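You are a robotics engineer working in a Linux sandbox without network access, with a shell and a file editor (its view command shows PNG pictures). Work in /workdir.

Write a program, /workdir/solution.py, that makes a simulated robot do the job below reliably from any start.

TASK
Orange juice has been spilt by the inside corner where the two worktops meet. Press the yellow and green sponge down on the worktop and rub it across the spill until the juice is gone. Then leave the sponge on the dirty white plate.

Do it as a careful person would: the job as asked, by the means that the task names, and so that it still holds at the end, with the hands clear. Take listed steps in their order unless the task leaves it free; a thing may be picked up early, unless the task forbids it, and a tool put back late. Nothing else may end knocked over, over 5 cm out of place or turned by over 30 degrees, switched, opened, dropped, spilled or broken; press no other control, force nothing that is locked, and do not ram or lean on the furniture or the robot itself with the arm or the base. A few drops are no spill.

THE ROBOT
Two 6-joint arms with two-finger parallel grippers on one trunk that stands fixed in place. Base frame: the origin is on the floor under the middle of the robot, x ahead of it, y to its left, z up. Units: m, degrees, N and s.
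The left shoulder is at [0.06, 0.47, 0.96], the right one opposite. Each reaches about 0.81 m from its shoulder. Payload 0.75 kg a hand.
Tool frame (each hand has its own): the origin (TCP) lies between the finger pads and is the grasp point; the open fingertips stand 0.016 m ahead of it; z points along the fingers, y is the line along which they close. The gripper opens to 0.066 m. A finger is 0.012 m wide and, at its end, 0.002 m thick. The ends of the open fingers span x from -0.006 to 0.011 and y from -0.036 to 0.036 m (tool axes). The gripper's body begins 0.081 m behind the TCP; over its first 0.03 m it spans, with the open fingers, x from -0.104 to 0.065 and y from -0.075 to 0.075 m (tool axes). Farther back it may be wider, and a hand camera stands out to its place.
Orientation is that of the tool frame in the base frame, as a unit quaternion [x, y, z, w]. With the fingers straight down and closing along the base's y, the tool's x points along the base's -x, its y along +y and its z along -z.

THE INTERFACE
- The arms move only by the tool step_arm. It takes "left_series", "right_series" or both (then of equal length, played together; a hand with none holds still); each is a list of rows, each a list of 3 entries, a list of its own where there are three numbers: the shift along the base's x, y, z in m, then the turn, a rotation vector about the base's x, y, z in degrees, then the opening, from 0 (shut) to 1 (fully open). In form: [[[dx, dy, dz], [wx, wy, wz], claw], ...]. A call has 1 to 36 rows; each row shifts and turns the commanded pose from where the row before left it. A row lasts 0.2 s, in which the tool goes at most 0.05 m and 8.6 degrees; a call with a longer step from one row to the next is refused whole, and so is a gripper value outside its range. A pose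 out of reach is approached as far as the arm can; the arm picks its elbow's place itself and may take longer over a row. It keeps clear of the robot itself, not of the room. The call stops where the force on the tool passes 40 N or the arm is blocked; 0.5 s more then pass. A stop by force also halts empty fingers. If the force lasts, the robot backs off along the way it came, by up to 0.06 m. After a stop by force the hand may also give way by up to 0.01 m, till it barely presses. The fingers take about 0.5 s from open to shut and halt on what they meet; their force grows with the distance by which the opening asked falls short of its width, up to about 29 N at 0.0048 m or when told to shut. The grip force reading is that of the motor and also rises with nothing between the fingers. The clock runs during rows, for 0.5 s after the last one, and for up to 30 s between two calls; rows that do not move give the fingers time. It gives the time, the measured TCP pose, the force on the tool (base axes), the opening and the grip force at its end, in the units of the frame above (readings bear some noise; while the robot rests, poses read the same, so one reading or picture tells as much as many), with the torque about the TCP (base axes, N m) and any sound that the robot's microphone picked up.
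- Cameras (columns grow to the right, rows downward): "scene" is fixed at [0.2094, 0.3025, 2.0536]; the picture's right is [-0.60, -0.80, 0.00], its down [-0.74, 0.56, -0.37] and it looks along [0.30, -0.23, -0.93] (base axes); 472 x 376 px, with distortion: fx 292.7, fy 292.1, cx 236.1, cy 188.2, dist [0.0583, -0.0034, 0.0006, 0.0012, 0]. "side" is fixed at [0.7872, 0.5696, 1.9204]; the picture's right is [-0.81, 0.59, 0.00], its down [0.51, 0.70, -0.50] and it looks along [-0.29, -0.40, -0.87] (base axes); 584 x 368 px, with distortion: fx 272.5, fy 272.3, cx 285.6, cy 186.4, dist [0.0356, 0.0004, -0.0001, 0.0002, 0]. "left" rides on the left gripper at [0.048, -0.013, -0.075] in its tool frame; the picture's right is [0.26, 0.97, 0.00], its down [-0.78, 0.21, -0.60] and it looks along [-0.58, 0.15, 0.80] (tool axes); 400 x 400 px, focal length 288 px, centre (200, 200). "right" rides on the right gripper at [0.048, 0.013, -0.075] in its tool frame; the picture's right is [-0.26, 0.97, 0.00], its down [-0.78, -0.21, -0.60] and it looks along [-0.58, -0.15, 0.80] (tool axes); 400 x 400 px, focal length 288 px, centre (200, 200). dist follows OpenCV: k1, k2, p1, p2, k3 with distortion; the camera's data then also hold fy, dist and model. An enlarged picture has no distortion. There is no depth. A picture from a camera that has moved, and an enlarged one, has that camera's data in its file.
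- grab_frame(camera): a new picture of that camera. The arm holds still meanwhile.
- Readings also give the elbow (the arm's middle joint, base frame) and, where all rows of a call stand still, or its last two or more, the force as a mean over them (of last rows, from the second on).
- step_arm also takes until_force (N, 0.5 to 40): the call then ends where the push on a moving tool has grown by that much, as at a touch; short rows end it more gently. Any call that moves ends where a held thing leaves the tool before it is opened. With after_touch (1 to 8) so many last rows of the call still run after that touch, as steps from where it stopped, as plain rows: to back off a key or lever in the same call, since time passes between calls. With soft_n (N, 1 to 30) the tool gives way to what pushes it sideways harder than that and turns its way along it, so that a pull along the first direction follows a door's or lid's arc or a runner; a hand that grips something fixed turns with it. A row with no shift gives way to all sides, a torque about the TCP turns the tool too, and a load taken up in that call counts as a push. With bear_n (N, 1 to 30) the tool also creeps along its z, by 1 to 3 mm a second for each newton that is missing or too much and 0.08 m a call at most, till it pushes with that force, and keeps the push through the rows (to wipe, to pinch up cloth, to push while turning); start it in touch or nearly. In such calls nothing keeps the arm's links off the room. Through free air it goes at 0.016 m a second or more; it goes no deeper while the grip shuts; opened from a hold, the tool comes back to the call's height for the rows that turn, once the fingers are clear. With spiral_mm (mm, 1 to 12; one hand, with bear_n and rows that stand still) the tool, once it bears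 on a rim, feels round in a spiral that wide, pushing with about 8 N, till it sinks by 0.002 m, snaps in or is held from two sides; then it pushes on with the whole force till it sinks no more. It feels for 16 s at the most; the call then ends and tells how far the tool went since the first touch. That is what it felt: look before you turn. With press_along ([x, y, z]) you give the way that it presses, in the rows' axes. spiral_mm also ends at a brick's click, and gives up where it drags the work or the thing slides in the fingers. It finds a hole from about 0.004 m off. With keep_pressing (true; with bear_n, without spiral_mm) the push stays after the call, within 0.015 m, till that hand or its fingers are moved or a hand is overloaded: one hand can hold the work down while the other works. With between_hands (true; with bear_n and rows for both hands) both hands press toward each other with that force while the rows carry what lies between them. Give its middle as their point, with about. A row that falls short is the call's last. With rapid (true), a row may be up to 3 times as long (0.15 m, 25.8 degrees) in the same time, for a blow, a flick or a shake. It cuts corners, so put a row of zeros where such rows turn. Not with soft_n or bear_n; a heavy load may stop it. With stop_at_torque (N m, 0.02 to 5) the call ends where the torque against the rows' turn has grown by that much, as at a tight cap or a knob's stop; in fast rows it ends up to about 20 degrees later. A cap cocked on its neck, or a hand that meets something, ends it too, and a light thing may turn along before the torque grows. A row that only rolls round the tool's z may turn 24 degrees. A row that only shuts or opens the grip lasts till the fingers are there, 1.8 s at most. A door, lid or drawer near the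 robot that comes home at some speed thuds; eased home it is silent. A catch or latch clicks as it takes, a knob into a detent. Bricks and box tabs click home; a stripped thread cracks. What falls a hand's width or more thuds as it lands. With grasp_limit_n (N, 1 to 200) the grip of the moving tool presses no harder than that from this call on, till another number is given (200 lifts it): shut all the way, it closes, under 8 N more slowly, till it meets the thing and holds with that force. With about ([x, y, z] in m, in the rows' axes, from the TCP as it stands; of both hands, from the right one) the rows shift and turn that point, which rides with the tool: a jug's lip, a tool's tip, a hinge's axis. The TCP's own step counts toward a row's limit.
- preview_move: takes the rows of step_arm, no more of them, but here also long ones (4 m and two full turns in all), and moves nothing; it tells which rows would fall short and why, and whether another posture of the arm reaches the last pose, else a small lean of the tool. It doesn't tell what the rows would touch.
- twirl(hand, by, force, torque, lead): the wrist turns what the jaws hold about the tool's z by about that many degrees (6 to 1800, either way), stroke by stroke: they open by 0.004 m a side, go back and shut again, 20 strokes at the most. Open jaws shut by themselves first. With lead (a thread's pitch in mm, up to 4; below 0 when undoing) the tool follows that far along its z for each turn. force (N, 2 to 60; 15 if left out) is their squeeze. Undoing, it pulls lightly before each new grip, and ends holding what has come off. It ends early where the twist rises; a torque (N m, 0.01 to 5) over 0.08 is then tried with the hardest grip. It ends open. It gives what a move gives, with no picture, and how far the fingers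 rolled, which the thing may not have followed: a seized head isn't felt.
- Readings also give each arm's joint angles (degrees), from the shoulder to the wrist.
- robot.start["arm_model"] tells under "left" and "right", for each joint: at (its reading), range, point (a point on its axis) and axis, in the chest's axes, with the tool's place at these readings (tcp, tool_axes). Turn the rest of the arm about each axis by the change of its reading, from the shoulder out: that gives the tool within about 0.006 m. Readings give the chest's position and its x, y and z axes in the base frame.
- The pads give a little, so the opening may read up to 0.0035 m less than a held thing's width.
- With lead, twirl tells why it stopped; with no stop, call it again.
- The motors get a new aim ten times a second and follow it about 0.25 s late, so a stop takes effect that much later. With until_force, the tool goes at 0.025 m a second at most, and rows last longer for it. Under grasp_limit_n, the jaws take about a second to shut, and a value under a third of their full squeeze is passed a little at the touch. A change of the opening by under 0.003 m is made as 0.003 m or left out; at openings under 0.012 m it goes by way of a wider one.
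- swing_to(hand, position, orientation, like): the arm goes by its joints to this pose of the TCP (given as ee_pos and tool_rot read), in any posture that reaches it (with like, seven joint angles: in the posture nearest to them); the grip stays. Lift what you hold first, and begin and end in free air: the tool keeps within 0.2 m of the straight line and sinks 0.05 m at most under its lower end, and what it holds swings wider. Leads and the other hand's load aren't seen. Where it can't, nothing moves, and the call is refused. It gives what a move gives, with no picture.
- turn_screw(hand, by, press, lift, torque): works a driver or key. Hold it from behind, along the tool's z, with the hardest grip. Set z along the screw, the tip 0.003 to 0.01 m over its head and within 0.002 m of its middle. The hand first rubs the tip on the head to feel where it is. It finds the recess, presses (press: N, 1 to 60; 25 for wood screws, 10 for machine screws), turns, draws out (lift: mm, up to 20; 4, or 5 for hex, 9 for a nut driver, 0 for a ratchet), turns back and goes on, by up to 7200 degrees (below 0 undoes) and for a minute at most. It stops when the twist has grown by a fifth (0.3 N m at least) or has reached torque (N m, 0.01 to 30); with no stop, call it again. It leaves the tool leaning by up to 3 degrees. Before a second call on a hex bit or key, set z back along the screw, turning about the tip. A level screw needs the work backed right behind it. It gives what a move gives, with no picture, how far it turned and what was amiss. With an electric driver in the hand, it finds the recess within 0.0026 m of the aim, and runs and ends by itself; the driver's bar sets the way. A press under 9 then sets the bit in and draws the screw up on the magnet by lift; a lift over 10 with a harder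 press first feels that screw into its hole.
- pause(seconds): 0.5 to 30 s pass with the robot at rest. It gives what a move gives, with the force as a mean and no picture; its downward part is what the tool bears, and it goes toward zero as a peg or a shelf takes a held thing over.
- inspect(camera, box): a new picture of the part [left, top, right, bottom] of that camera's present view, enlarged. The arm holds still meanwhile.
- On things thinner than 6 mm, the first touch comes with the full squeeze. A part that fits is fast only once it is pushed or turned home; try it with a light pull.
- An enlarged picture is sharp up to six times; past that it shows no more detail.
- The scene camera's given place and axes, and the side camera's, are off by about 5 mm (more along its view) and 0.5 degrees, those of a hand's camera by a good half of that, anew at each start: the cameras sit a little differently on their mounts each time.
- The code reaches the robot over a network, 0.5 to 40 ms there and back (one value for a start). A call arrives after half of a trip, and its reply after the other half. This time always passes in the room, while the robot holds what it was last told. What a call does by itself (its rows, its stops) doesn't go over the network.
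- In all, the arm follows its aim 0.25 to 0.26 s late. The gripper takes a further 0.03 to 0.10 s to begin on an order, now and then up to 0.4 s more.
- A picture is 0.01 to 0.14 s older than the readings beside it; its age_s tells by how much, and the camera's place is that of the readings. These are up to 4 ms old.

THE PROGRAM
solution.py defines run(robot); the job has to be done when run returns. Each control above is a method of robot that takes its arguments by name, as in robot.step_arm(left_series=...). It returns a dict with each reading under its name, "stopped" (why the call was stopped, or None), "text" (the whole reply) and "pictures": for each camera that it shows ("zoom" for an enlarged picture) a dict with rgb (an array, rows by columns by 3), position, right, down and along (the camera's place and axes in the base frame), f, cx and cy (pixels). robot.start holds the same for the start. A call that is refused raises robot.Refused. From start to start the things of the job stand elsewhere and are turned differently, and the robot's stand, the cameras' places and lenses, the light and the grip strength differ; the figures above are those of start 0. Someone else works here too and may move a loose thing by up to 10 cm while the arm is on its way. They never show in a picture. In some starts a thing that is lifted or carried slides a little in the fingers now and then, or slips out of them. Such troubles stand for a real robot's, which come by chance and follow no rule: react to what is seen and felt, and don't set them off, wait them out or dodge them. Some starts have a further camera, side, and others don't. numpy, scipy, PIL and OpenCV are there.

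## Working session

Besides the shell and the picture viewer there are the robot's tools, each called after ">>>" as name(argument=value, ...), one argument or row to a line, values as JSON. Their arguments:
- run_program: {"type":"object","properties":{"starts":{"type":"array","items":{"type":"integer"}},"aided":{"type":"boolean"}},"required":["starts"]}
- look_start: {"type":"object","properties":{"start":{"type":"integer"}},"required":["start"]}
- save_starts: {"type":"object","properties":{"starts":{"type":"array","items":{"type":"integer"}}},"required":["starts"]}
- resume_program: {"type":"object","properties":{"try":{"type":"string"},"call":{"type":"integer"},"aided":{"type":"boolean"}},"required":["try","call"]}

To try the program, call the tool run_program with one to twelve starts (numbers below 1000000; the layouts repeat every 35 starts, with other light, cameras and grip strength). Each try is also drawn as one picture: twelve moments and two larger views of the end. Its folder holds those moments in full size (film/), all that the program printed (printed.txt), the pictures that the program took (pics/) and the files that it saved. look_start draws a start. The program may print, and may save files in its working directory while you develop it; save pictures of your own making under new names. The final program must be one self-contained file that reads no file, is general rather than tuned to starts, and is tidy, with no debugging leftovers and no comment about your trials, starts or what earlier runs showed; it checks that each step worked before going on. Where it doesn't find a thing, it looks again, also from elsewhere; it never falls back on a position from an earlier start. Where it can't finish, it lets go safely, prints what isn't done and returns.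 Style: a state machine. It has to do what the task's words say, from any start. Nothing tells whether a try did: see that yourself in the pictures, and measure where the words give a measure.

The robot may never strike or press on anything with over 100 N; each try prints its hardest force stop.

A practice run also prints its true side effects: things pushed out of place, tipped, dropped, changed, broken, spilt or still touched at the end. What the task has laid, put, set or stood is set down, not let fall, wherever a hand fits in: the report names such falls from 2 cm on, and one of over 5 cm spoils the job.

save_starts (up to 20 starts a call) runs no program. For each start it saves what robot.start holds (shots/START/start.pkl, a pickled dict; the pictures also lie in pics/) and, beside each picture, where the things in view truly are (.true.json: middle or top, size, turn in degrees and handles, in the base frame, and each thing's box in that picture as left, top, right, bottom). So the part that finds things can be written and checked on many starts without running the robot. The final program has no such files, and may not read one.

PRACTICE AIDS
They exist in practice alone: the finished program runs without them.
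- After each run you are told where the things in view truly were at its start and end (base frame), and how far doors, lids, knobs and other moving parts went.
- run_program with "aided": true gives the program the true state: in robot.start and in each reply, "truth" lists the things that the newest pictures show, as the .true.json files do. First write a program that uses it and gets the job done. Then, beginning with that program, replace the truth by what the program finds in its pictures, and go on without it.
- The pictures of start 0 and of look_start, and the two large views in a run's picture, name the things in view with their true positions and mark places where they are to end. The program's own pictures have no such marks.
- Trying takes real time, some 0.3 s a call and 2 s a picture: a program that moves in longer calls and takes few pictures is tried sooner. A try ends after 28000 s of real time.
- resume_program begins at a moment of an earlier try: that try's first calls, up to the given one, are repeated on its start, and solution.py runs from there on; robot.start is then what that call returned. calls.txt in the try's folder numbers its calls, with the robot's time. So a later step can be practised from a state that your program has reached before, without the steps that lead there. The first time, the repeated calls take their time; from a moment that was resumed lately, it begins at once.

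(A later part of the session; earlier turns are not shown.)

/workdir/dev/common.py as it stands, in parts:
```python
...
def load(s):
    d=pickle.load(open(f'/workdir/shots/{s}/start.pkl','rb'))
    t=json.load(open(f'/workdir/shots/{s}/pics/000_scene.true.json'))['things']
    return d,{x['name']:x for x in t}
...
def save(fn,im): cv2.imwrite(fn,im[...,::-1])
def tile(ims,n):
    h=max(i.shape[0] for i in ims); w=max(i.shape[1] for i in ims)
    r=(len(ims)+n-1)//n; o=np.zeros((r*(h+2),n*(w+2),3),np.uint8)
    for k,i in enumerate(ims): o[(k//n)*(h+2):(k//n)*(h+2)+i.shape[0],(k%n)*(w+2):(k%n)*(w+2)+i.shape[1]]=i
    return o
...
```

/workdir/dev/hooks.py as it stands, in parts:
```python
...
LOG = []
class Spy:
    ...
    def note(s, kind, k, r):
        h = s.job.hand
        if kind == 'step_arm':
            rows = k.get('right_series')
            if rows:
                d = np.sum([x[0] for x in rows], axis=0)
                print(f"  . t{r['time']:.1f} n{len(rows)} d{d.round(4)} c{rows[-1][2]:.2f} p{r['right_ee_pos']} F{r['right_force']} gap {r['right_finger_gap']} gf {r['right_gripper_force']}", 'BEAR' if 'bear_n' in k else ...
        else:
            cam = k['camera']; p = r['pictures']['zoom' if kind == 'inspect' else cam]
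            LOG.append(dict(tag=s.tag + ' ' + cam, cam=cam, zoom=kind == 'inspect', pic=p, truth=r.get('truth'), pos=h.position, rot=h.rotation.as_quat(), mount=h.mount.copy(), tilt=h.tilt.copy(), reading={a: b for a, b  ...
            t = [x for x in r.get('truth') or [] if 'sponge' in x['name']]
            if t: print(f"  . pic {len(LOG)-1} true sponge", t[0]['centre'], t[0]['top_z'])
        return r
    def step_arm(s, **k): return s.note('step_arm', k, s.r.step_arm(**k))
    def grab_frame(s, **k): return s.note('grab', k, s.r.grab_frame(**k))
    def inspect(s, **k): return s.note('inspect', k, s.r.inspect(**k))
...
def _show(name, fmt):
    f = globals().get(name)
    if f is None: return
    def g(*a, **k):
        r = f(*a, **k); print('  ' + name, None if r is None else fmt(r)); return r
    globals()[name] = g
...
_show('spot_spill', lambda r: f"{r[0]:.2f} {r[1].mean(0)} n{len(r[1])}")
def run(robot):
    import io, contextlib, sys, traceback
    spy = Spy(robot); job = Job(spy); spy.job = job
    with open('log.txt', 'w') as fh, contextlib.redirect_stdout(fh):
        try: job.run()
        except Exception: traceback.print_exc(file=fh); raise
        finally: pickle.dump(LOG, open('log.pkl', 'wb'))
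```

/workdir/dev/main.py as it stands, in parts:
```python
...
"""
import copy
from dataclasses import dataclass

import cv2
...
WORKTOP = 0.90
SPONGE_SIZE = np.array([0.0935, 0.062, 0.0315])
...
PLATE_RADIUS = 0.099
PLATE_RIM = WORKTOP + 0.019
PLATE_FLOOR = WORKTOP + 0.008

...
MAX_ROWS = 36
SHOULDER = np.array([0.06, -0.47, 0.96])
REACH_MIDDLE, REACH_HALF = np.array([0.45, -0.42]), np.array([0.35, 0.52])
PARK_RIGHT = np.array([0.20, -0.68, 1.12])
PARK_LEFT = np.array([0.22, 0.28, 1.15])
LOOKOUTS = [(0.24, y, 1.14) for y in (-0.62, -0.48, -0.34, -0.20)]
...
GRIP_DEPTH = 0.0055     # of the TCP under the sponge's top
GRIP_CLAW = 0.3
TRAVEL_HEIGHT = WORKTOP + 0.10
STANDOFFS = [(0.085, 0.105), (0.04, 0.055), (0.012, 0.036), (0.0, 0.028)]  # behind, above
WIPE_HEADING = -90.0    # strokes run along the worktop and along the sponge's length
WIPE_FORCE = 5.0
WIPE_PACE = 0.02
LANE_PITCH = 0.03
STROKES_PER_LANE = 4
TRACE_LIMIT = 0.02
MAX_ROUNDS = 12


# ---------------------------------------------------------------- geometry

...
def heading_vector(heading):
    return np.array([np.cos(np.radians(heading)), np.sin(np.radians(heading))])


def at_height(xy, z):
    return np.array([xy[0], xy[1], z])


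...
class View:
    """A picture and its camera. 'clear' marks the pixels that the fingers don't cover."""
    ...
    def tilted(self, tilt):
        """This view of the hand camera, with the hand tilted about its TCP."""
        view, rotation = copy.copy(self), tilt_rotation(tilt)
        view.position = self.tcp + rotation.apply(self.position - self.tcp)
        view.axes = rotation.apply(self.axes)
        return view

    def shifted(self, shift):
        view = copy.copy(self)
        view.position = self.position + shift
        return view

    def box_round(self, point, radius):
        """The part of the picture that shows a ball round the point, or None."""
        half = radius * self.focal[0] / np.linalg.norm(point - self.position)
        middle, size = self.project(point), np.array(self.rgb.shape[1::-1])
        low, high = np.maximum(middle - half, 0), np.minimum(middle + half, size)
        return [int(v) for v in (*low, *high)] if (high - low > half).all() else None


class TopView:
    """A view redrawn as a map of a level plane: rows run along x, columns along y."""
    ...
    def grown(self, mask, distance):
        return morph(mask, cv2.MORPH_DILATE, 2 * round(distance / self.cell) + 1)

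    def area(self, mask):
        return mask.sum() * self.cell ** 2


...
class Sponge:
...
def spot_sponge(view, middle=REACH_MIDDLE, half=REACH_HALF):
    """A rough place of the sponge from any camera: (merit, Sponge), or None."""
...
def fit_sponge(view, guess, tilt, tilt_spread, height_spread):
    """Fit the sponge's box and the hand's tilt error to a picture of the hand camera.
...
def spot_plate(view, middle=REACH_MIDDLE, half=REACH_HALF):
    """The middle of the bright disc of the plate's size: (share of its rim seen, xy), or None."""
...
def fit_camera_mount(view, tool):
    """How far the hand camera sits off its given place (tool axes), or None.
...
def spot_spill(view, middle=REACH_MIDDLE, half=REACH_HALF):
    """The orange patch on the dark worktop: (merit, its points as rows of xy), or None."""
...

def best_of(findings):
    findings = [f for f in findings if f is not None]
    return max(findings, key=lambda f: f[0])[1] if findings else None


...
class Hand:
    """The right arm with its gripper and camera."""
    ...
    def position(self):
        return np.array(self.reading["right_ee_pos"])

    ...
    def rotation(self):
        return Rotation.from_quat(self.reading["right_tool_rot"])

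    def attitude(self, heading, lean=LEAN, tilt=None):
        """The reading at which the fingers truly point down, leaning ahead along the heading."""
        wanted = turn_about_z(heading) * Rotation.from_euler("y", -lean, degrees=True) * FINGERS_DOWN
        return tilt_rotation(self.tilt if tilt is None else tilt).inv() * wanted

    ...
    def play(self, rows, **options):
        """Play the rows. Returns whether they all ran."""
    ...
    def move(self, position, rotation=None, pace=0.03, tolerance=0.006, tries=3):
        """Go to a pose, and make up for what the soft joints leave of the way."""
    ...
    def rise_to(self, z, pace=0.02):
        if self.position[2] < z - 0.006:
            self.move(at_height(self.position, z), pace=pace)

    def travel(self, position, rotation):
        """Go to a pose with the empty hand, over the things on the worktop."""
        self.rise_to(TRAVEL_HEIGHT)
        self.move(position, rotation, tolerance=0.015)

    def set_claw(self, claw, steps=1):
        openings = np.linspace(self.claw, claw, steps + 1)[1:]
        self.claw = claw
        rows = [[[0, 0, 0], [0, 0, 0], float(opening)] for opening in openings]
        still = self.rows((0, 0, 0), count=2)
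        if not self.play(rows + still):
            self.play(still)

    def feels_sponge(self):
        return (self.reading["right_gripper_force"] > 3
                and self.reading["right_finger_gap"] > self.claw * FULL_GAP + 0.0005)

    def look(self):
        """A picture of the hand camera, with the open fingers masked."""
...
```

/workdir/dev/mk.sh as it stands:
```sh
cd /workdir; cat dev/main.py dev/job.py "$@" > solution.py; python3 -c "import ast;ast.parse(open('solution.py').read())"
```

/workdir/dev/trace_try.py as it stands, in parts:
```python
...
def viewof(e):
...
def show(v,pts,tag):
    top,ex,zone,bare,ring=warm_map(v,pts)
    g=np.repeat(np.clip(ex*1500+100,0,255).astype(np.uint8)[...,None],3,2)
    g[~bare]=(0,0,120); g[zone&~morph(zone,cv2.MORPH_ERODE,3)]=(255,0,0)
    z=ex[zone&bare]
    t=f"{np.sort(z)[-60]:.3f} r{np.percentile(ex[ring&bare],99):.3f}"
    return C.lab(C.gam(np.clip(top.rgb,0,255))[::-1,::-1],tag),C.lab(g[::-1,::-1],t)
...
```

View /workdir/dev/a.png

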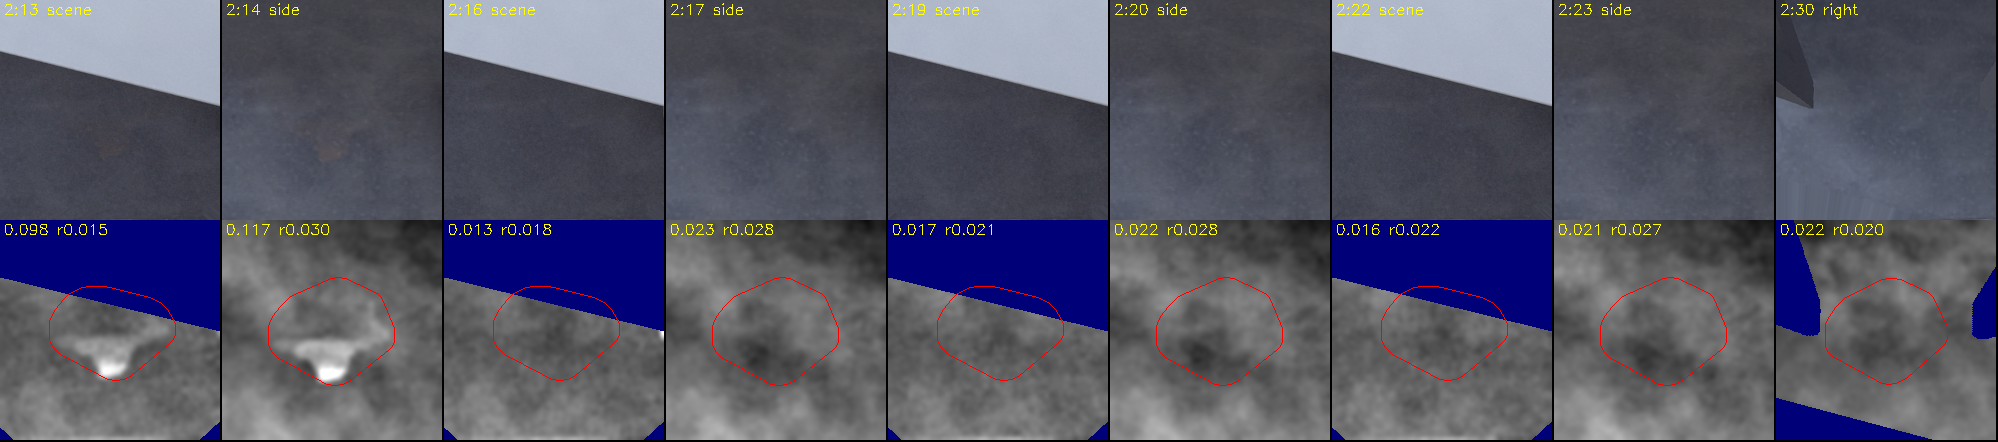

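```bash
cd /workdir; python3 - <<'E'
s=open('dev/main.py').read()
s=s.replace('''SHOULDER = np.array([0.06, -0.47, 0.96])
''','')
s=s.replace('PLATE_FLOOR = WORKTOP + 0.008','PLATE_FLOOR = WORKTOP + 0.006')
s=s.replace('''LANE_PITCH = 0.03
STROKES_PER_LANE = 4
TRACE_LIMIT = 0.02
MAX_ROUNDS = 12
''','''LANE_PITCH = 0.03
LANE_LIMIT = 0.032      # from the spill's middle: keeps the gripper off the things beside it
STROKES_PER_LANE = 4
TRACE_WARMTH = 0.04     # a film of juice looks at least this much warmer than the worktop
TRACE_AREA = 0.4e-4
ON_PLATE = 0.045        # the sponge's middle may lie this far from the plate's
''')
s=s.replace('''def best_of(findings):''','''def spot_traces(view, spill):
    """What is left of a spill, as rows of xy (none when it is clean), or None where it is hidden.

    Even a thin film of juice is warmer in colour than the worktop round it.
    """
    middle = spill.mean(axis=0)
    top = TopView(view, middle, 0.12, WORKTOP, 0.001)
    red, green, blue = cv2.split(cv2.GaussianBlur(top.rgb, (0, 0), 2.5))
    warmth = (red - blue) / (red + blue + 8)
    wet = np.zeros(top.seen.shape, np.uint8)
    cells = ((spill - top.origin) / top.cell).astype(np.int32)
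    cv2.fillConvexPoly(wet, cv2.convexHull(cells[:, ::-1].copy()), 1)
    zone = top.grown(wet, 0.015)
    ring = top.grown(wet, 0.04) & ~zone & top.seen
    if top.area(ring) < 0.003:
        return None
    whitish = (blue > 2.2 * np.percentile(blue[ring], 35) + 10) & (warmth < 0.1)
    greenish = green - (red + blue) / 2 > 0.15 * green + 3
    bare = top.seen & ~top.grown(whitish | greenish, 0.006)
    ring &= bare
    if top.area(ring) < 0.003 or bare[zone].mean() < 0.5:
        return None
    terms = np.dstack([np.ones_like(warmth), top.xy - middle])
    plain = ring
    for _ in range(4):
        excess = warmth - terms @ np.linalg.lstsq(terms[plain], warmth[plain], rcond=None)[0]
        plain = ring & (np.abs(excess) < 3 * np.median(np.abs(excess[ring])) + 0.002)
    traces = zone & bare & (excess > TRACE_WARMTH)
    return top.xy[traces] if top.area(traces) > TRACE_AREA else np.empty((0, 2))


def best_of(findings):''')
open('dev/main.py','w').write(s)
E
cat > dev/job.py <<'E'


# ---------------------------------------------------------------- the job

class GiveUp(Exception):
    """The job can't be finished."""


class Job:
    """The state machine. Each state is a method that returns the next state, or None at the end."""

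    MAX_VISITS = 14

    def __init__(self, robot):
        self.robot = robot
        self.hand = Hand(robot)
        self.cameras = [name for name in ("scene", "side") if name in robot.start["pictures"]]
        self.sponge = self.plate = self.spill = None
        self.spill_view = None      # the hand camera's picture of the untouched spill
        self.spill_in = {}          # the spill as each fixed camera places it
        self.bias = {}              # what to add to each fixed camera's places
        self.dirty = None           # the points that are to be wiped next
        self.level_known = False
        self.hold_height = None     # of the TCP over the underside of the held sponge
        self.clean_looks = 0        # rounds in a row after which no juice showed
        self.placed = False

    @property
    def clean(self):
        return self.clean_looks >= 2

    def run(self):
        state, visits = self.begin, Counter()
        try:
            while state is not None:
                visits[state] += 1
                if visits[state] > self.MAX_VISITS:
                    raise GiveUp(f"too many tries at the step '{state.__name__}'")
                try:
                    state = state()
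                except Dropped:
                    print("The sponge slipped out of the fingers.")
                    self.hand.carrying = False
                    state = self.recover
                except (Blocked, self.robot.Refused) as trouble:
                    print(f"The arm was held up: {trouble}")
                    state = self.recover
        except GiveUp as reason:
            self.give_up(reason)

    # ---- looking

    def fixed_views(self):
        views = []
        for camera in self.cameras:
            view = View(self.robot.grab_frame(camera=camera)["pictures"][camera])
            views.append(view.shifted(at_height(self.bias.get(camera, (0, 0)), 0)))
        return views

    def close_up(self, camera, xy, radius):
        """An enlarged picture of a place on the worktop, or None where it is out of view."""
        box = View(self.robot.start["pictures"][camera]).box_round(at_height(xy, WORKTOP), radius)
        if box is None:
            return None
        return View(self.robot.inspect(camera=camera, box=box)["pictures"]["zoom"])

    def look_down_at(self, xy, height):
        self.hand.travel(at_height(xy - [0.05, 0], WORKTOP + height), self.hand.attitude(0, 0))
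        return self.hand.look()

    def follow_plate(self):
        """Look where the plate is now. Returns whether it showed."""
        plate = best_of(map(spot_plate, self.fixed_views()))
        if plate is not None:
            self.plate = plate
        return plate is not None

    def floor_at(self, xy):
        """The height of what a sponge would rest on at this place."""
        distance = np.linalg.norm(self.plate - xy[:2])
        return PLATE_FLOOR if distance < PLATE_RADIUS + SPONGE_SIZE[1] / 4 else WORKTOP

    # ---- states

    def begin(self):
        """Take the left arm out of the way."""
        shift = PARK_LEFT - self.robot.start["left_ee_pos"]
        self.robot.step_arm(left_series=self.hand.rows(shift))
        return self.survey

    def survey(self):
        """Find the things with the arm out of view; look round by hand for any that is missing."""
        hand = self.hand
        hand.travel(PARK_RIGHT, hand.attitude(-30, 0))
        views, lookouts = self.fixed_views(), list(LOOKOUTS)
        while True:
            self.sponge = best_of(map(spot_sponge, views))
            self.plate = best_of(map(spot_plate, views))
            spill = self.spill if self.spill_view else best_of(map(spot_spill, views))
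            things = {"sponge": self.sponge, "plate": self.plate, "spill": spill}
            missing = [name for name, thing in things.items() if thing is None]
            if not missing:
                break
            if not lookouts:
                raise GiveUp("not found: " + ", ".join(missing))
            hand.travel(np.array(lookouts.pop(0)), hand.attitude(0, 0))
            views.append(hand.look().tilted(hand.tilt))
        if self.spill_view:
            return self.align
        self.spill = spill
        for camera in self.cameras:
            view = self.close_up(camera, spill.mean(axis=0), 0.13)
            found = view and spot_spill(view, spill.mean(axis=0), 0.12)
            if found:
                self.spill_in[camera] = found[1]
        return self.calibrate

    def calibrate(self):
        """See the fingertips against the plate, to learn where the hand camera really sits."""
        for aside, height in ((0.0, 0.085), (0.012, 0.075), (-0.008, 0.075)):
            view = self.look_down_at(self.plate - [0.01, aside], height)
            mount = fit_camera_mount(view, self.hand.rotation)
            if mount is not None:
                self.hand.mount = self.hand.mount + mount
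                break
            found = spot_plate(view, self.plate, 0.25)
            self.plate = found[1] if found else self.plate
        return self.view_spill

    def view_spill(self):
        """Confirm the spill from close by."""
        middle = self.spill.mean(axis=0)
        view = self.look_down_at(middle, 0.15)
        if spot_spill(view, middle, 0.14) is None:
            return self.survey
        self.spill_view = view
        return self.align

    def align(self):
        """Bring the open fingers over the sponge in stages, with a new look at each."""
        hand, sponge, tilt = self.hand, self.sponge, self.hand.tilt
        hand.rise_to(TRAVEL_HEIGHT)
        stage = 0
        for _ in range(len(STANDOFFS) + 6):
            behind, above = STANDOFFS[stage]
            last = stage == len(STANDOFFS) - 1
            place = at_height(sponge.middle[:2] - behind * heading_vector(sponge.heading),
                              sponge.top + above)
            hand.move(place, hand.attitude(sponge.heading, tilt=tilt), pace=0.02,
                      tolerance=0.001 if last else 0.008, tries=2)
            seen = self.measure_sponge(hand.look(), sponge, tilt, stage == 0)
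            if seen is None:
                return self.survey
            jump = np.linalg.norm(seen[0].middle - sponge.middle)
            turned = abs(seen[0].heading - sponge.heading)
            sponge, tilt = seen
            aside = (sponge.middle - hand.position)[:2] @ heading_vector(sponge.heading + 90)
            if jump > (0.03 if stage == 0 else 0.015) or turned > 15:
                hand.rise_to(TRAVEL_HEIGHT)
                stage = 0
            elif not last:
                stage += 1
            elif abs(aside) < 0.0012:
                self.sponge = sponge
                if not self.level_known:
                    self.learn_level(tilt)
                return self.grasp
        return self.survey

    def measure_sponge(self, view, guess, tilt, afresh):
        """The sponge's pose and the hand's tilt error from one picture, or None."""
        guesses = [guess]
        if afresh:
            found = spot_sponge(view.tilted(tilt), guess.middle, 0.16)
            if found is None:
                return None
            middle, heading = found[1].middle, found[1].heading
            guesses = [Sponge(at_height(middle, self.floor_at(middle) + size[2] / 2), heading, size)
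                       for size in (SPONGE_SIZE, SPONGE_SIZE[[0, 2, 1]])]
        fits = [fit_sponge(view, g, tilt, 4.0 if afresh else 1.5, 0.005 if afresh else 0.004)
                for g in guesses]
        fits = [fit for fit in fits if fit is not None and fit[0] < 0.0015]
        return min(fits, key=lambda fit: fit[0])[1:] if fits else None

    def learn_level(self, tilt):
        """With the hand's tilt error known, map the spill and tie the fixed cameras to it."""
        self.hand.tilt, self.level_known = tilt, True
        found = spot_spill(self.spill_view.tilted(tilt), self.spill.mean(axis=0), 0.14)
        if found:
            self.spill = found[1]
        self.dirty = self.spill
        for camera, points in self.spill_in.items():
            if 0.8 < len(points) / len(self.spill) < 1.25:
                self.bias[camera] = self.spill.mean(axis=0) - points.mean(axis=0)

    def grasp(self):
        """Go down round the sponge, pinch it deep and lift it a little."""
        hand, sponge = self.hand, self.sponge
        depth = sponge.top - GRIP_DEPTH
        for _ in range(4):
            if hand.position[2] - depth < 0.001:
                break
            hand.play(hand.rows([0, 0, depth - hand.position[2]], pace=0.008))
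        hand.look()
        hand.set_claw(GRIP_CLAW)
        if not hand.feels_sponge():
            return self.recover
        self.hold_height = hand.position[2] - (sponge.top - sponge.size[2])
        hand.carrying, self.placed = True, False
        hand.rise_to(hand.position[2] + 0.02)
        hand.look()
        return self.place if self.clean else self.wipe

    def carry(self, xy, heading):
        """Take the sponge to a place, low over the worktop or over the plate's rim."""
        hand = self.hand
        way = np.linspace(hand.position[:2], xy, 30)
        by_plate = np.linalg.norm(way - self.plate, axis=1).min() < PLATE_RADIUS + 0.06
        height = (PLATE_RIM if by_plate else WORKTOP) + self.hold_height + CLEARANCE
        hand.rise_to(height)
        hand.move(at_height(xy, height), hand.attitude(heading), pace=0.025)

    def strokes(self):
        """The corners of a zigzag that rubs every dirty point with the sponge's underside."""
        length, width, _ = self.sponge.size
        low, high = self.dirty.min(axis=0), self.dirty.max(axis=0)
        spread = max(0.0, (high[0] - low[0]) / 2 - width / 4)
        count = 1 + int(np.ceil(2 * spread / LANE_PITCH))
        lanes = (low[0] + high[0]) / 2 + np.linspace(spread, -spread, count)
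        spill_x = (self.spill[:, 0].min() + self.spill[:, 0].max()) / 2
        lanes = np.clip(lanes, spill_x - LANE_LIMIT, spill_x + LANE_LIMIT)
        ends = [high[1] + 0.03, low[1] - 0.03]
        gap = np.abs(lanes - self.plate[0]).min() - width / 2
        if gap < PLATE_RADIUS and self.plate[1] > high[1]:
            rim = self.plate[1] - np.sqrt(PLATE_RADIUS ** 2 - max(gap, 0) ** 2)
            ends[0] = np.clip(rim - length / 2 - 0.02, high[1] - 0.03, ends[0])
        return [np.array([x, ends[i % 2]]) for x in lanes for i in range(STROKES_PER_LANE + 1)]

    def wipe(self):
        """Press the sponge on the worktop and rub it to and fro across the juice."""
        self.follow_plate()
        hand, corners = self.hand, self.strokes()
        self.carry(corners[0], WIPE_HEADING)
        hand.move(at_height(corners[0], WORKTOP + self.hold_height + 0.002), pace=0.008,
                  tolerance=0.005, tries=2)
        rows = hand.rows((0, 0, 0), count=3)
        for start, end in zip(corners, corners[1:]):
            rows += hand.rows(at_height(end - start, 0), pace=WIPE_PACE)
        hand.play(rows, bear_n=WIPE_FORCE, press_along=[0, 0, -1])
        return self.check

    def check(self):
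        """Take the sponge aside and look for juice. After a clean look, all is wiped once more."""
        middle = self.spill.mean(axis=0)
        self.carry(np.array([middle[0], self.spill[:, 1].min() - 0.10]), WIPE_HEADING)
        self.hand.look()
        findings = []
        for camera, spill in self.spill_in.items():
            traces = spot_traces(self.close_up(camera, spill.mean(axis=0), 0.13), spill)
            if traces is not None:
                findings.append(traces + self.bias.get(camera, 0))
        self.note_traces(max(findings, key=len, default=[]))
        return self.place if self.clean else self.wipe

    def note_traces(self, traces):
        self.dirty = traces if len(traces) else self.spill
        self.clean_looks = 0 if len(traces) else self.clean_looks + 1

    def place(self):
        """Set the sponge down in the middle of the plate."""
        hand = self.hand
        for _ in range(4):
            self.follow_plate()
            if np.linalg.norm(self.plate - hand.position[:2]) < 0.015:
                break
            self.carry(self.plate, 0)
        self.set_down()
        return self.verify

    def set_down(self):
        """Lower the sponge, if it is held, till it rests; open the fingers and draw them out."""
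        hand = self.hand
        if hand.carrying:
            rest = self.floor_at(hand.position) + self.hold_height
            hand.move(at_height(hand.position, rest), pace=0.008, tolerance=0.003)
        hand.carrying = False
        hand.set_claw(1.0, steps=5)
        hand.rise_to(TRAVEL_HEIGHT, pace=0.01)

    def verify(self):
        """See from close by that the juice is gone and that the sponge lies on the plate."""
        view = self.look_down_at(self.spill.mean(axis=0), 0.15)
        traces = spot_traces(view.tilted(self.hand.tilt), self.spill)
        if traces is not None and len(traces):
            self.note_traces(traces)
        self.follow_plate()
        view = self.look_down_at(self.plate, 0.15).tilted(self.hand.tilt)
        plate, sponge = spot_plate(view, self.plate, 0.2), spot_sponge(view, self.plate, 0.2)
        self.placed = bool(plate and sponge
                           and np.linalg.norm(sponge[1].middle[:2] - plate[1]) < ON_PLATE)
        return self.finish if self.clean and self.placed else self.survey

    def finish(self):
        """Take the hand clear."""
        self.hand.travel(PARK_RIGHT, self.hand.attitude(-30, 0))
        print("Done: the juice is gone and the sponge lies on the plate.")
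        return None

    def recover(self):
        """Put down what is held and begin again from a new survey."""
        self.set_down()
        return self.survey

    def give_up(self, reason):
        """Let go safely and tell what is left undone."""
        for _ in range(2):
            try:
                self.set_down()
                break
            except (Dropped, Blocked, self.robot.Refused):
                self.hand.carrying = False
        print(f"Giving up: {reason}.")
        if not self.clean:
            print("Not done: the juice is not known to be gone.")
        if not self.placed:
            print("Not done: the sponge is not known to lie on the plate.")


def run(robot):
    Job(robot).run()
E
python3 - <<'E'
s=open('/workdir/dev/main.py').read()
s=s.replace("import copy\n","import copy\nfrom collections import Counter\n")
s=s.replace("TRAVEL_HEIGHT = WORKTOP + 0.10\n","TRAVEL_HEIGHT = WORKTOP + 0.10\nCLEARANCE = 0.018       # under the carried sponge\n")
open('/workdir/dev/main.py','w').write(s)
h=open('/workdir/dev/hooks.py').read()
h=h.replace("""print(f"  . pic {len(LOG)-1} true sponge", t[0]['centre'], t[0]['top_z'])""","""print(f"  . pic {len(LOG)-1} true sponge", t[0]['centre'], t[0]['top_z'], 'rel', h.rotation.inv().apply(np.array(t[0]['centre']) - h.position).round(3), [x['centre'] for x in r['truth'] if 'plate' in x['name']])""")
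h=h.replace("def run(robot):","_show('spot_traces', lambda r: f\"n{len(r)} {(r.min(0), r.max(0)) if len(r) else ''}\")\n_show('spot_sponge', lambda r: f\"{r[0]:.2f} {r[1].middle} {r[1].heading:.0f}\")\ndef run(robot):")
open('/workdir/dev/hooks.py','w').write(h)
E
sh dev/mk.sh dev/hooks.py; python3 -m pyflakes solution.py 2>&1 | head
```

```text
python3.13: No module named pyflakes
```

>>> run_program(
  starts=[0,1,3,5,6,7],
  aided=true,
)

```text
start 0: the program ran to its end; ended at 177 s after 136 calls; force stops 0; side effects: none; picture: runs/008_start0/film.png
truly, at the start (base frame, m): scouring sponge middle [0.47, -0.41, 0.916]; side plate middle [0.421, -0.216, 0.91], turned -93.0 degrees; dish rack middle [0.654, 0.132, 0.943], turned -90.0 degrees
truly, at the end (base frame, m): scouring sponge middle [0.476, -0.241, 0.922]; side plate middle [0.475, -0.243, 0.91], turned -92.0 degrees; tea towel middle [0.02, -0.908, 0.902], its own corners [[-0.147, -0.794, 0.901], [-0.145, -0.799, 0.902], [-0.138, -0.798, 0.904], [-0.134, -0.798, 0.906]], 26% lying open; waste knob middle [0.449, 0.451, 0.91], turned to 70.0 degrees (shut 0.0, open 70.0)
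truly, parts that move: waste knob turns from 0 (shut) to 70 (open) degrees: 70 at the start, 70 to 70 on the way, 70 at the end; toaster lever slides from 0 (shut) to 56 (open) mm: -0 at the start, -0 to -0 on the way, -0 at the end; browning dial turns from 0 (shut) to 240 (open) degrees: 60 at the start, 60 to 60 on the way, 60 at the end; right pan cupboard door turns from 0 (shut) to 88 (open) degrees: 0 at the start, 0 to 0 on the way, 0 at the end

start 1: the program ran to its end; ended at 139 s after 103 calls; force stops 0; side effects: none; picture: runs/008_start1/film.png
truly, at the start (base frame, m): scouring sponge middle [0.37, -0.41, 0.916]; side plate middle [0.335, -0.193, 0.91], turned -3.0 degrees; toaster middle [0.582, -0.395, 0.993], turned -90.0 degrees; toaster lever middle [0.582, -0.447, 1.011], slid to -0.0 (shut 0.0, open 0.056); dish rack middle [0.554, 0.131, 0.943], turned -90.0 degrees; browning dial middle [0.582, -0.539, 0.945], turned to 60.0 degrees (shut 0.0, open 240.0); waste knob middle [0.349, 0.451, 0.91], turned to 70.0 degrees (shut 0.0, open 70.0)
truly, at the end (base frame, m): scouring sponge middle [0.333, -0.202, 0.922]; side plate middle [0.335, -0.193, 0.91], turned -3.0 degrees; waste knob middle [0.349, 0.451, 0.91], turned to 70.0 degrees (shut 0.0, open 70.0); dish rack middle [0.554, 0.131, 0.943], turned -90.0 degrees; tea towel middle [-0.08, -0.908, 0.902], its own corners [[-0.247, -0.794, 0.901], [-0.245, -0.799, 0.902], [-0.239, -0.798, 0.904], [-0.234, -0.798, 0.906]], 26% lying open; browning dial middle [0.582, -0.539, 0.945], turned to 60.0 degrees (shut 0.0, open 240.0)
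truly, parts that move: toaster lever slides from 0 (shut) to 56 (open) mm: -0 at the start, -0 to -0 on the way, -0 at the end; browning dial turns from 0 (shut) to 240 (open) degrees: 60 at the start, 60 to 60 on the way, 60 at the end; waste knob turns from 0 (shut) to 70 (open) degrees: 70 at the start, 70 to 70 on the way, 70 at the end; right pan cupboard door turns from 0 (shut) to 88 (open) degrees: 0 at the start, 0 to 0 on the way, 0 at the end

start 3: the program ran to its end; ended at 297 s after 236 calls; force stops 0; side effects: none; picture: runs/008_start3/film.png
truly, at the start (base frame, m): scouring sponge middle [0.42, -0.46, 0.916]; side plate middle [0.393, -0.22, 0.91], turned 102.0 degrees; toaster middle [0.632, -0.445, 0.993], turned -90.0 degrees; toaster lever middle [0.632, -0.497, 1.011], slid to -0.0 (shut 0.0, open 0.056); dish rack middle [0.604, 0.081, 0.943], turned -90.0 degrees; waste knob middle [0.399, 0.401, 0.91], turned to 70.0 degrees (shut 0.0, open 70.0)
truly, at the end (base frame, m): scouring sponge middle [0.411, -0.774, 0.916]; side plate middle [0.449, -0.284, 0.91], turned 102.0 degrees; toaster cord middle [0.721, -0.684, 0.91]; waste knob middle [0.399, 0.401, 0.91], turned to 70.0 degrees (shut 0.0, open 70.0); toaster lever middle [0.632, -0.497, 1.011], slid to -0.0 (shut 0.0, open 0.056); toaster middle [0.632, -0.445, 0.993], turned -90.0 degrees
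truly, parts that move: toaster lever slides from 0 (shut) to 56 (open) mm: -0 at the start, -0 to -0 on the way, -0 at the end; waste knob turns from 0 (shut) to 70 (open) degrees: 70 at the start, 70 to 70 on the way, 70 at the end; browning dial turns from 0 (shut) to 240 (open) degrees: 60 at the start, 60 to 60 on the way, 60 at the end; right pan cupboard door turns from 0 (shut) to 88 (open) degrees: 0 at the start, 0 to 0 on the way, 0 at the end

start 5: the program ran to its end; ended at 272 s after 244 calls; force stops 0; side effects: none; picture: runs/008_start5/film.png
truly, at the start (base frame, m): scouring sponge middle [0.42, -0.41, 0.916]; side plate middle [0.394, -0.257, 0.91], turned -168.0 degrees; toaster middle [0.632, -0.395, 0.993], turned -90.0 degrees; dish rack middle [0.604, 0.132, 0.943], turned -90.0 degrees; toaster lever middle [0.632, -0.446, 1.011], slid to -0.0 (shut 0.0, open 0.056); browning dial middle [0.632, -0.539, 0.945], turned to 60.0 degrees (shut 0.0, open 240.0)
truly, at the end (base frame, m): scouring sponge middle [0.402, -0.709, 0.932]; side plate middle [0.394, -0.257, 0.91], turned -168.0 degrees; browning dial middle [0.632, -0.539, 0.945], turned to 60.0 degrees (shut 0.0, open 240.0); toaster cord middle [0.721, -0.634, 0.91]; toaster lever middle [0.632, -0.446, 1.011], slid to -0.0 (shut 0.0, open 0.056); waste knob middle [0.399, 0.451, 0.91], turned to 70.0 degrees (shut 0.0, open 70.0); toaster middle [0.632, -0.395, 0.993], turned -90.0 degrees
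truly, parts that move: toaster lever slides from 0 (shut) to 56 (open) mm: -0 at the start, -0 to -0 on the way, -0 at the end; browning dial turns from 0 (shut) to 240 (open) degrees: 60 at the start, 60 to 60 on the way, 60 at the end; waste knob turns from 0 (shut) to 70 (open) degrees: 70 at the start, 70 to 70 on the way, 70 at the end; right pan cupboard door turns from 0 (shut) to 88 (open) degrees: 0 at the start, 0 to 0 on the way, 0 at the end

start 6: the program ran to its end; ended at 239 s after 149 calls; force stops 1, the hardest at 40 N; side effects: none; picture: runs/008_start6/film.png
truly, at the start (base frame, m): scouring sponge middle [0.37, -0.41, 0.916]; side plate middle [0.328, -0.189, 0.91], turned -81.0 degrees; dish rack middle [0.554, 0.131, 0.943], turned -90.0 degrees; toaster middle [0.582, -0.395, 0.993], turned -90.0 degrees; toaster lever middle [0.582, -0.447, 1.011], slid to -0.0 (shut 0.0, open 0.056); waste knob middle [0.349, 0.451, 0.91], turned to 70.0 degrees (shut 0.0, open 70.0)
truly, at the end (base frame, m): scouring sponge middle [0.316, -0.606, 0.916]; side plate middle [0.328, -0.189, 0.91], turned -81.0 degrees; waste knob middle [0.349, 0.451, 0.91], turned to 70.0 degrees (shut 0.0, open 70.0); browning dial middle [0.582, -0.539, 0.945], turned to 60.0 degrees (shut 0.0, open 240.0); toaster lever middle [0.582, -0.447, 1.011], slid to -0.0 (shut 0.0, open 0.056); toaster cord middle [0.671, -0.634, 0.91]; toaster middle [0.582, -0.395, 0.993], turned -90.0 degrees; dish rack middle [0.554, 0.131, 0.943], turned -90.0 degrees
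truly, parts that move: toaster lever slides from 0 (shut) to 56 (open) mm: -0 at the start, -0 to -0 on the way, -0 at the end; waste knob turns from 0 (shut) to 70 (open) degrees: 70 at the start, 70 to 70 on the way, 70 at the end; browning dial turns from 0 (shut) to 240 (open) degrees: 60 at the start, 60 to 60 on the way, 60 at the end; right pan cupboard door turns from 0 (shut) to 88 (open) degrees: 0 at the start, 0 to 0 on the way, 0 at the end

start 7: the program ran to its end; ended at 139 s after 95 calls; force stops 0; side effects: none; picture: runs/008_start7/film.png
truly, at the start (base frame, m): scouring sponge middle [0.47, -0.41, 0.916]; side plate middle [0.482, -0.239, 0.91], turned 91.0 degrees; toaster middle [0.682, -0.395, 0.993], turned -90.0 degrees; dish rack middle [0.654, 0.131, 0.943], turned -90.0 degrees; toaster lever middle [0.682, -0.447, 1.011], slid to -0.0 (shut 0.0, open 0.056); waste knob middle [0.449, 0.451, 0.91], turned to 70.0 degrees (shut 0.0, open 70.0)
truly, at the end (base frame, m): scouring sponge middle [0.499, -0.186, 0.922]; side plate middle [0.503, -0.188, 0.91], turned 90.0 degrees; tea towel middle [0.02, -0.908, 0.902], its own corners [[-0.147, -0.794, 0.901], [-0.145, -0.799, 0.902], [-0.139, -0.798, 0.904], [-0.134, -0.798, 0.906]], 26% lying open; waste knob middle [0.449, 0.451, 0.91], turned to 70.0 degrees (shut 0.0, open 70.0)
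truly, parts that move: toaster lever slides from 0 (shut) to 56 (open) mm: -0 at the start, -0 to -0 on the way, -0 at the end; waste knob turns from 0 (shut) to 70 (open) degrees: 70 at the start, 70 to 70 on the way, 70 at the end; browning dial turns from 0 (shut) to 240 (open) degrees: 60 at the start, 60 to 60 on the way, 60 at the end; right pan cupboard door turns from 0 (shut) to 88 (open) degrees: 0 at the start, 0 to 0 on the way, 0 at the end
```

```bash
cd /workdir; cat > dev/brief.sh <<'E'
# brief log: states, traces, troubles
grep -E "^==|spot_traces|slipped|held up|Giving|Not done|Done|Trace|Error|left the|force" "$1/log.txt" | cut -c1-${2:-150} | awk '/^==/{printf "%s%s(%s,p%s)", (prev?" ":""), $2,$3,$5; prev=1; next}{if(prev)print ""; prev=0; print}' ; echo
E
for s in 0 1 3 5 6 7; do echo "##### $s"; sh dev/brief.sh runs/008_start$s 200; done
```

```text
##### 0
survey(t0.0,p0) calibrate(t5.7,p4) view_spill(t12.7,p6) align(t16.2,p7) grasp(t22.3,p11) wipe(t28.5,p13) check(t58.9,p15)
  spot_traces n669 (array([ 0.4194, -0.5907]), array([ 0.4444, -0.5557]))
  spot_traces n638 (array([ 0.4122, -0.5799]), array([ 0.4372, -0.5449]))
wipe(t63.8,p18) check(t74.0,p20)
  spot_traces n0 
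  spot_traces n0 
wipe(t78.7,p23) check(t108.5,p25)
  spot_traces n0 
  spot_traces n0 
place(t113.6,p28) verify(t129.0,p32)
  spot_traces n0 
survey(t135.8,p36) align(t139.8,p38) grasp(t147.9,p42) place(t153.9,p44) verify(t166.5,p48)
  spot_traces n0 
finish(t173.4,p52)
Done: the juice is gone and the sponge lies on the plate.

##### 1
survey(t0.0,p0) calibrate(t5.5,p4) view_spill(t9.6,p5) align(t13.5,p6) grasp(t19.6,p10) wipe(t25.1,p12) check(t55.3,p14)
  spot_traces n233 (array([ 0.3146, -0.5919]), array([ 0.3266, -0.5689]))
  spot_traces n0 
wipe(t60.0,p17) check(t70.0,p19)
  spot_traces n0 
  spot_traces n0 
wipe(t74.6,p22) check(t105.1,p24)
  spot_traces n0 
  spot_traces n0 
place(t109.1,p27) verify(t128.0,p35)
  spot_traces n0 
finish(t135.3,p39)
Done: the juice is gone and the sponge lies on the plate.

##### 3
survey(t0.0,p0) calibrate(t5.9,p4) view_spill(t10.1,p5) align(t14.2,p6) grasp(t21.8,p11) wipe(t29.3,p13) check(t61.0,p15)
  spot_traces n823 (array([ 0.36  , -0.6249]), array([ 0.389 , -0.5859]))
  spot_traces n1786 (array([ 0.3587, -0.6922]), array([ 0.4567, -0.5932]))
wipe(t65.9,p18) check(t100.7,p20)
  spot_traces n0 
  spot_traces n226 (array([ 0.4417, -0.6202]), array([ 0.4567, -0.5932]))
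wipe(t105.7,p23) check(t116.1,p25)
  spot_traces n0 
  spot_traces n285 (array([ 0.4397, -0.6212]), array([ 0.4567, -0.5932]))
wipe(t121.0,p28) check(t131.2,p30)
  spot_traces n0 
  spot_traces n261 (array([ 0.4407, -0.6212]), array([ 0.4567, -0.5932]))
wipe(t136.1,p33) check(t146.3,p35)
  spot_traces n0 
  spot_traces n246 (array([ 0.4407, -0.6212]), array([ 0.4567, -0.5932]))
wipe(t151.2,p38) check(t161.8,p40)
  spot_traces n0 
  spot_traces n238 (array([ 0.4417, -0.6212]), array([ 0.4567, -0.5942]))
wipe(t166.7,p43) check(t176.7,p45)
  spot_traces n0 
  spot_traces n310 (array([ 0.4397, -0.6212]), array([ 0.4567, -0.5932]))
wipe(t181.6,p48) check(t191.9,p50)
  spot_traces n0 
  spot_traces n271 (array([ 0.4397, -0.6202]), array([ 0.4567, -0.5932]))
wipe(t196.9,p53) check(t207.3,p55)
  spot_traces n0 
  spot_traces n316 (array([ 0.4397, -0.6232]), array([ 0.4567, -0.5932]))
wipe(t212.2,p58) check(t222.6,p60)
  spot_traces n0 
  spot_traces n214 (array([ 0.4417, -0.6212]), array([ 0.4567, -0.5932]))
wipe(t227.7,p63) check(t237.7,p65)
  spot_traces n0 
  spot_traces n297 (array([ 0.4407, -0.6222]), array([ 0.4567, -0.5932]))
wipe(t242.6,p68) check(t253.0,p70)
  spot_traces n0 
  spot_traces n318 (array([ 0.4397, -0.6222]), array([ 0.4567, -0.5932]))
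wipe(t257.9,p73) check(t268.3,p75)
  spot_traces n0 
  spot_traces n227 (array([ 0.4407, -0.6192]), array([ 0.4557, -0.5932]))
wipe(t273.2,p78) check(t283.6,p80)
  spot_traces n0 
  spot_traces n255 (array([ 0.4397, -0.6212]), array([ 0.4567, -0.5932]))
Giving up: too many tries at the step 'wipe'.
Not done: the juice is not known to be gone.
Not done: the sponge is not known to lie on the plate.

##### 5
survey(t0.0,p0) calibrate(t6.2,p4) view_spill(t10.1,p5) align(t13.5,p6) survey(t18.9,p8) align(t22.7,p10) grasp(t29.6,p14) wipe(t34.7,p16) check(t64.9,p18)
  spot_traces n1365 (array([ 0.3726, -0.6017]), array([ 0.4726, -0.5577]))
  spot_traces n416 (array([ 0.4388, -0.5923]), array([ 0.4568, -0.5643]))
wipe(t69.4,p21) check(t96.7,p23)
  spot_traces n112 (array([ 0.4626, -0.5937]), array([ 0.4726, -0.5817]))
  spot_traces n93 (array([ 0.4478, -0.5843]), array([ 0.4568, -0.5733]))
wipe(t101.2,p26) check(t110.3,p28)
  spot_traces n107 (array([ 0.4626, -0.5937]), array([ 0.4726, -0.5817]))
  spot_traces n92 (array([ 0.4478, -0.5843]), array([ 0.4568, -0.5733]))
wipe(t114.6,p31) check(t123.0,p33)
  spot_traces n89 (array([ 0.4636, -0.5927]), array([ 0.4726, -0.5817]))
  spot_traces n75 (array([ 0.4478, -0.5833]), array([ 0.4558, -0.5743]))
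wipe(t127.2,p36) check(t136.3,p38)
  spot_traces n103 (array([ 0.4626, -0.5927]), array([ 0.4726, -0.5817]))
  spot_traces n91 (array([ 0.4478, -0.5843]), array([ 0.4568, -0.5733]))
wipe(t141.2,p41) check(t151.2,p43)
  spot_traces n64 (array([ 0.4636, -0.5917]), array([ 0.4716, -0.5837]))
  spot_traces n56 (array([ 0.4488, -0.5833]), array([ 0.4558, -0.5753]))
wipe(t155.6,p46) check(t164.7,p48)
  spot_traces n88 (array([ 0.4636, -0.5927]), array([ 0.4726, -0.5827]))
  spot_traces n80 (array([ 0.4478, -0.5843]), array([ 0.4568, -0.5743]))
wipe(t168.9,p51) check(t178.7,p53)
  spot_traces n75 (array([ 0.4636, -0.5927]), array([ 0.4726, -0.5837]))
  spot_traces n60 (array([ 0.4488, -0.5833]), array([ 0.4558, -0.5753]))
wipe(t182.9,p56) check(t192.7,p58)
  spot_traces n43 (array([ 0.4646, -0.5917]), array([ 0.4716, -0.5857]))
  spot_traces n0 
wipe(t196.9,p61) check(t206.0,p63)
  spot_traces n43 (array([ 0.4646, -0.5917]), array([ 0.4716, -0.5857]))
  spot_traces n0 
wipe(t210.2,p66) check(t219.3,p68)
  spot_traces n47 (array([ 0.4646, -0.5917]), array([ 0.4716, -0.5847]))
  spot_traces n0 
wipe(t224.2,p71) check(t232.4,p73)
  spot_traces n48 (array([ 0.4636, -0.5917]), array([ 0.4716, -0.5857]))
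  spot_traces n0 
wipe(t236.7,p76) check(t246.8,p78)
  spot_traces n42 (array([ 0.4646, -0.5917]), array([ 0.4716, -0.5857]))
  spot_traces n0 
wipe(t251.0,p81) check(t261.0,p83)
  spot_traces n42 (array([ 0.4646, -0.5917]), array([ 0.4716, -0.5857]))
  spot_traces n0 
Giving up: too many tries at the step 'wipe'.
Not done: the juice is not known to be gone.
Not done: the sponge is not known to lie on the plate.

##### 6
survey(t0.0,p0) calibrate(t6.3,p4) view_spill(t10.7,p5) align(t14.7,p6) grasp(t21.0,p10) wipe(t27.5,p12) check(t55.5,p14)
  spot_traces n0 
  spot_traces n0 
wipe(t60.1,p17)
  . t82.3 n31 d[0.     0.0197 0.    ] c0.30 p[0.3186, -0.6178, 0.9254] F[2.9, -3.1, 2.6] gap 0.0228 gf 15.7 BEAR stopped in row 8 (right hand): the force on the tool passed its limit at 40 N (the read
The arm was held up: stopped in row 8 (right hand): the force on the tool passed its limit at 40 N (the readings are from after the stop); the commanded pose is now the measured one
recover(t82.3,p19) survey(t88.1,p19) align(t91.2,p21)
The arm was held up: a pose is out of reach
recover(t98.3,p22) survey(t100.2,p22) align(t105.2,p24) survey(t109.3,p25) align(t114.1,p27)
The arm was held up: a pose is out of reach
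recover(t121.9,p28) survey(t123.8,p28) align(t128.8,p30) survey(t132.9,p31) align(t137.7,p33)
The arm was held up: a pose is out of reach
recover(t145.6,p34) survey(t147.5,p34) align(t152.4,p36) survey(t156.6,p37) align(t161.3,p39)
The arm was held up: a pose is out of reach
recover(t169.3,p40) survey(t171.2,p40) align(t176.2,p42) survey(t180.3,p43) align(t185.1,p45)
The arm was held up: a pose is out of reach
recover(t192.9,p46) survey(t194.9,p46) align(t199.8,p48) survey(t203.9,p49) align(t208.0,p51) survey(t212.1,p52) align(t216.9,p54)
The arm was held up: a pose is out of reach
recover(t224.8,p55) survey(t226.7,p55) align(t231.6,p57)
Giving up: too many tries at the step 'survey'.
Not done: the juice is not known to be gone.
Not done: the sponge is not known to lie on the plate.

##### 7
survey(t0.0,p0) calibrate(t5.9,p4) view_spill(t10.0,p5) align(t13.7,p6) grasp(t18.9,p10) wipe(t24.5,p12) check(t55.9,p14)
  spot_traces n612 (array([ 0.4018, -0.5929]), array([ 0.4268, -0.5589]))
  spot_traces n715 (array([ 0.4078, -0.5999]), array([ 0.4348, -0.5629]))
wipe(t60.8,p17) check(t70.9,p19)
  spot_traces n0 
  spot_traces n0 
wipe(t75.7,p22) check(t105.2,p24)
  spot_traces n0 
  spot_traces n0 
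place(t110.2,p27) verify(t126.9,p31)
  spot_traces n0 
finish(t134.2,p35)
Done: the juice is gone and the sponge lies on the plate.
```

```bash
cd /workdir; python3 - <<'E'
import sys; sys.path.insert(0,'dev')
from trace_try import *
out=[]
for r,idx in (('3',[2,3,5,16,17,21,22,81,82]),('5',[2,3,5,19,20,24,25,84,85])):
    L=pickle.load(open(f'runs/008_start{r}/log.pkl','rb'))
    for i in idx:
        e=L[i]; ref=L[idx[-1]]
        pts=ref['spill_in'].get(e['cam'],ref['spill'])
        if e['cam']=='right': e=dict(e,tilt=ref['tilt'])
        out.append(np.vstack(show(viewof(e),pts,f"{r}:{i} {e['cam']}")))
C.save('dev/a.png',C.tile(out,9))
E
```

```text
(no output)
```

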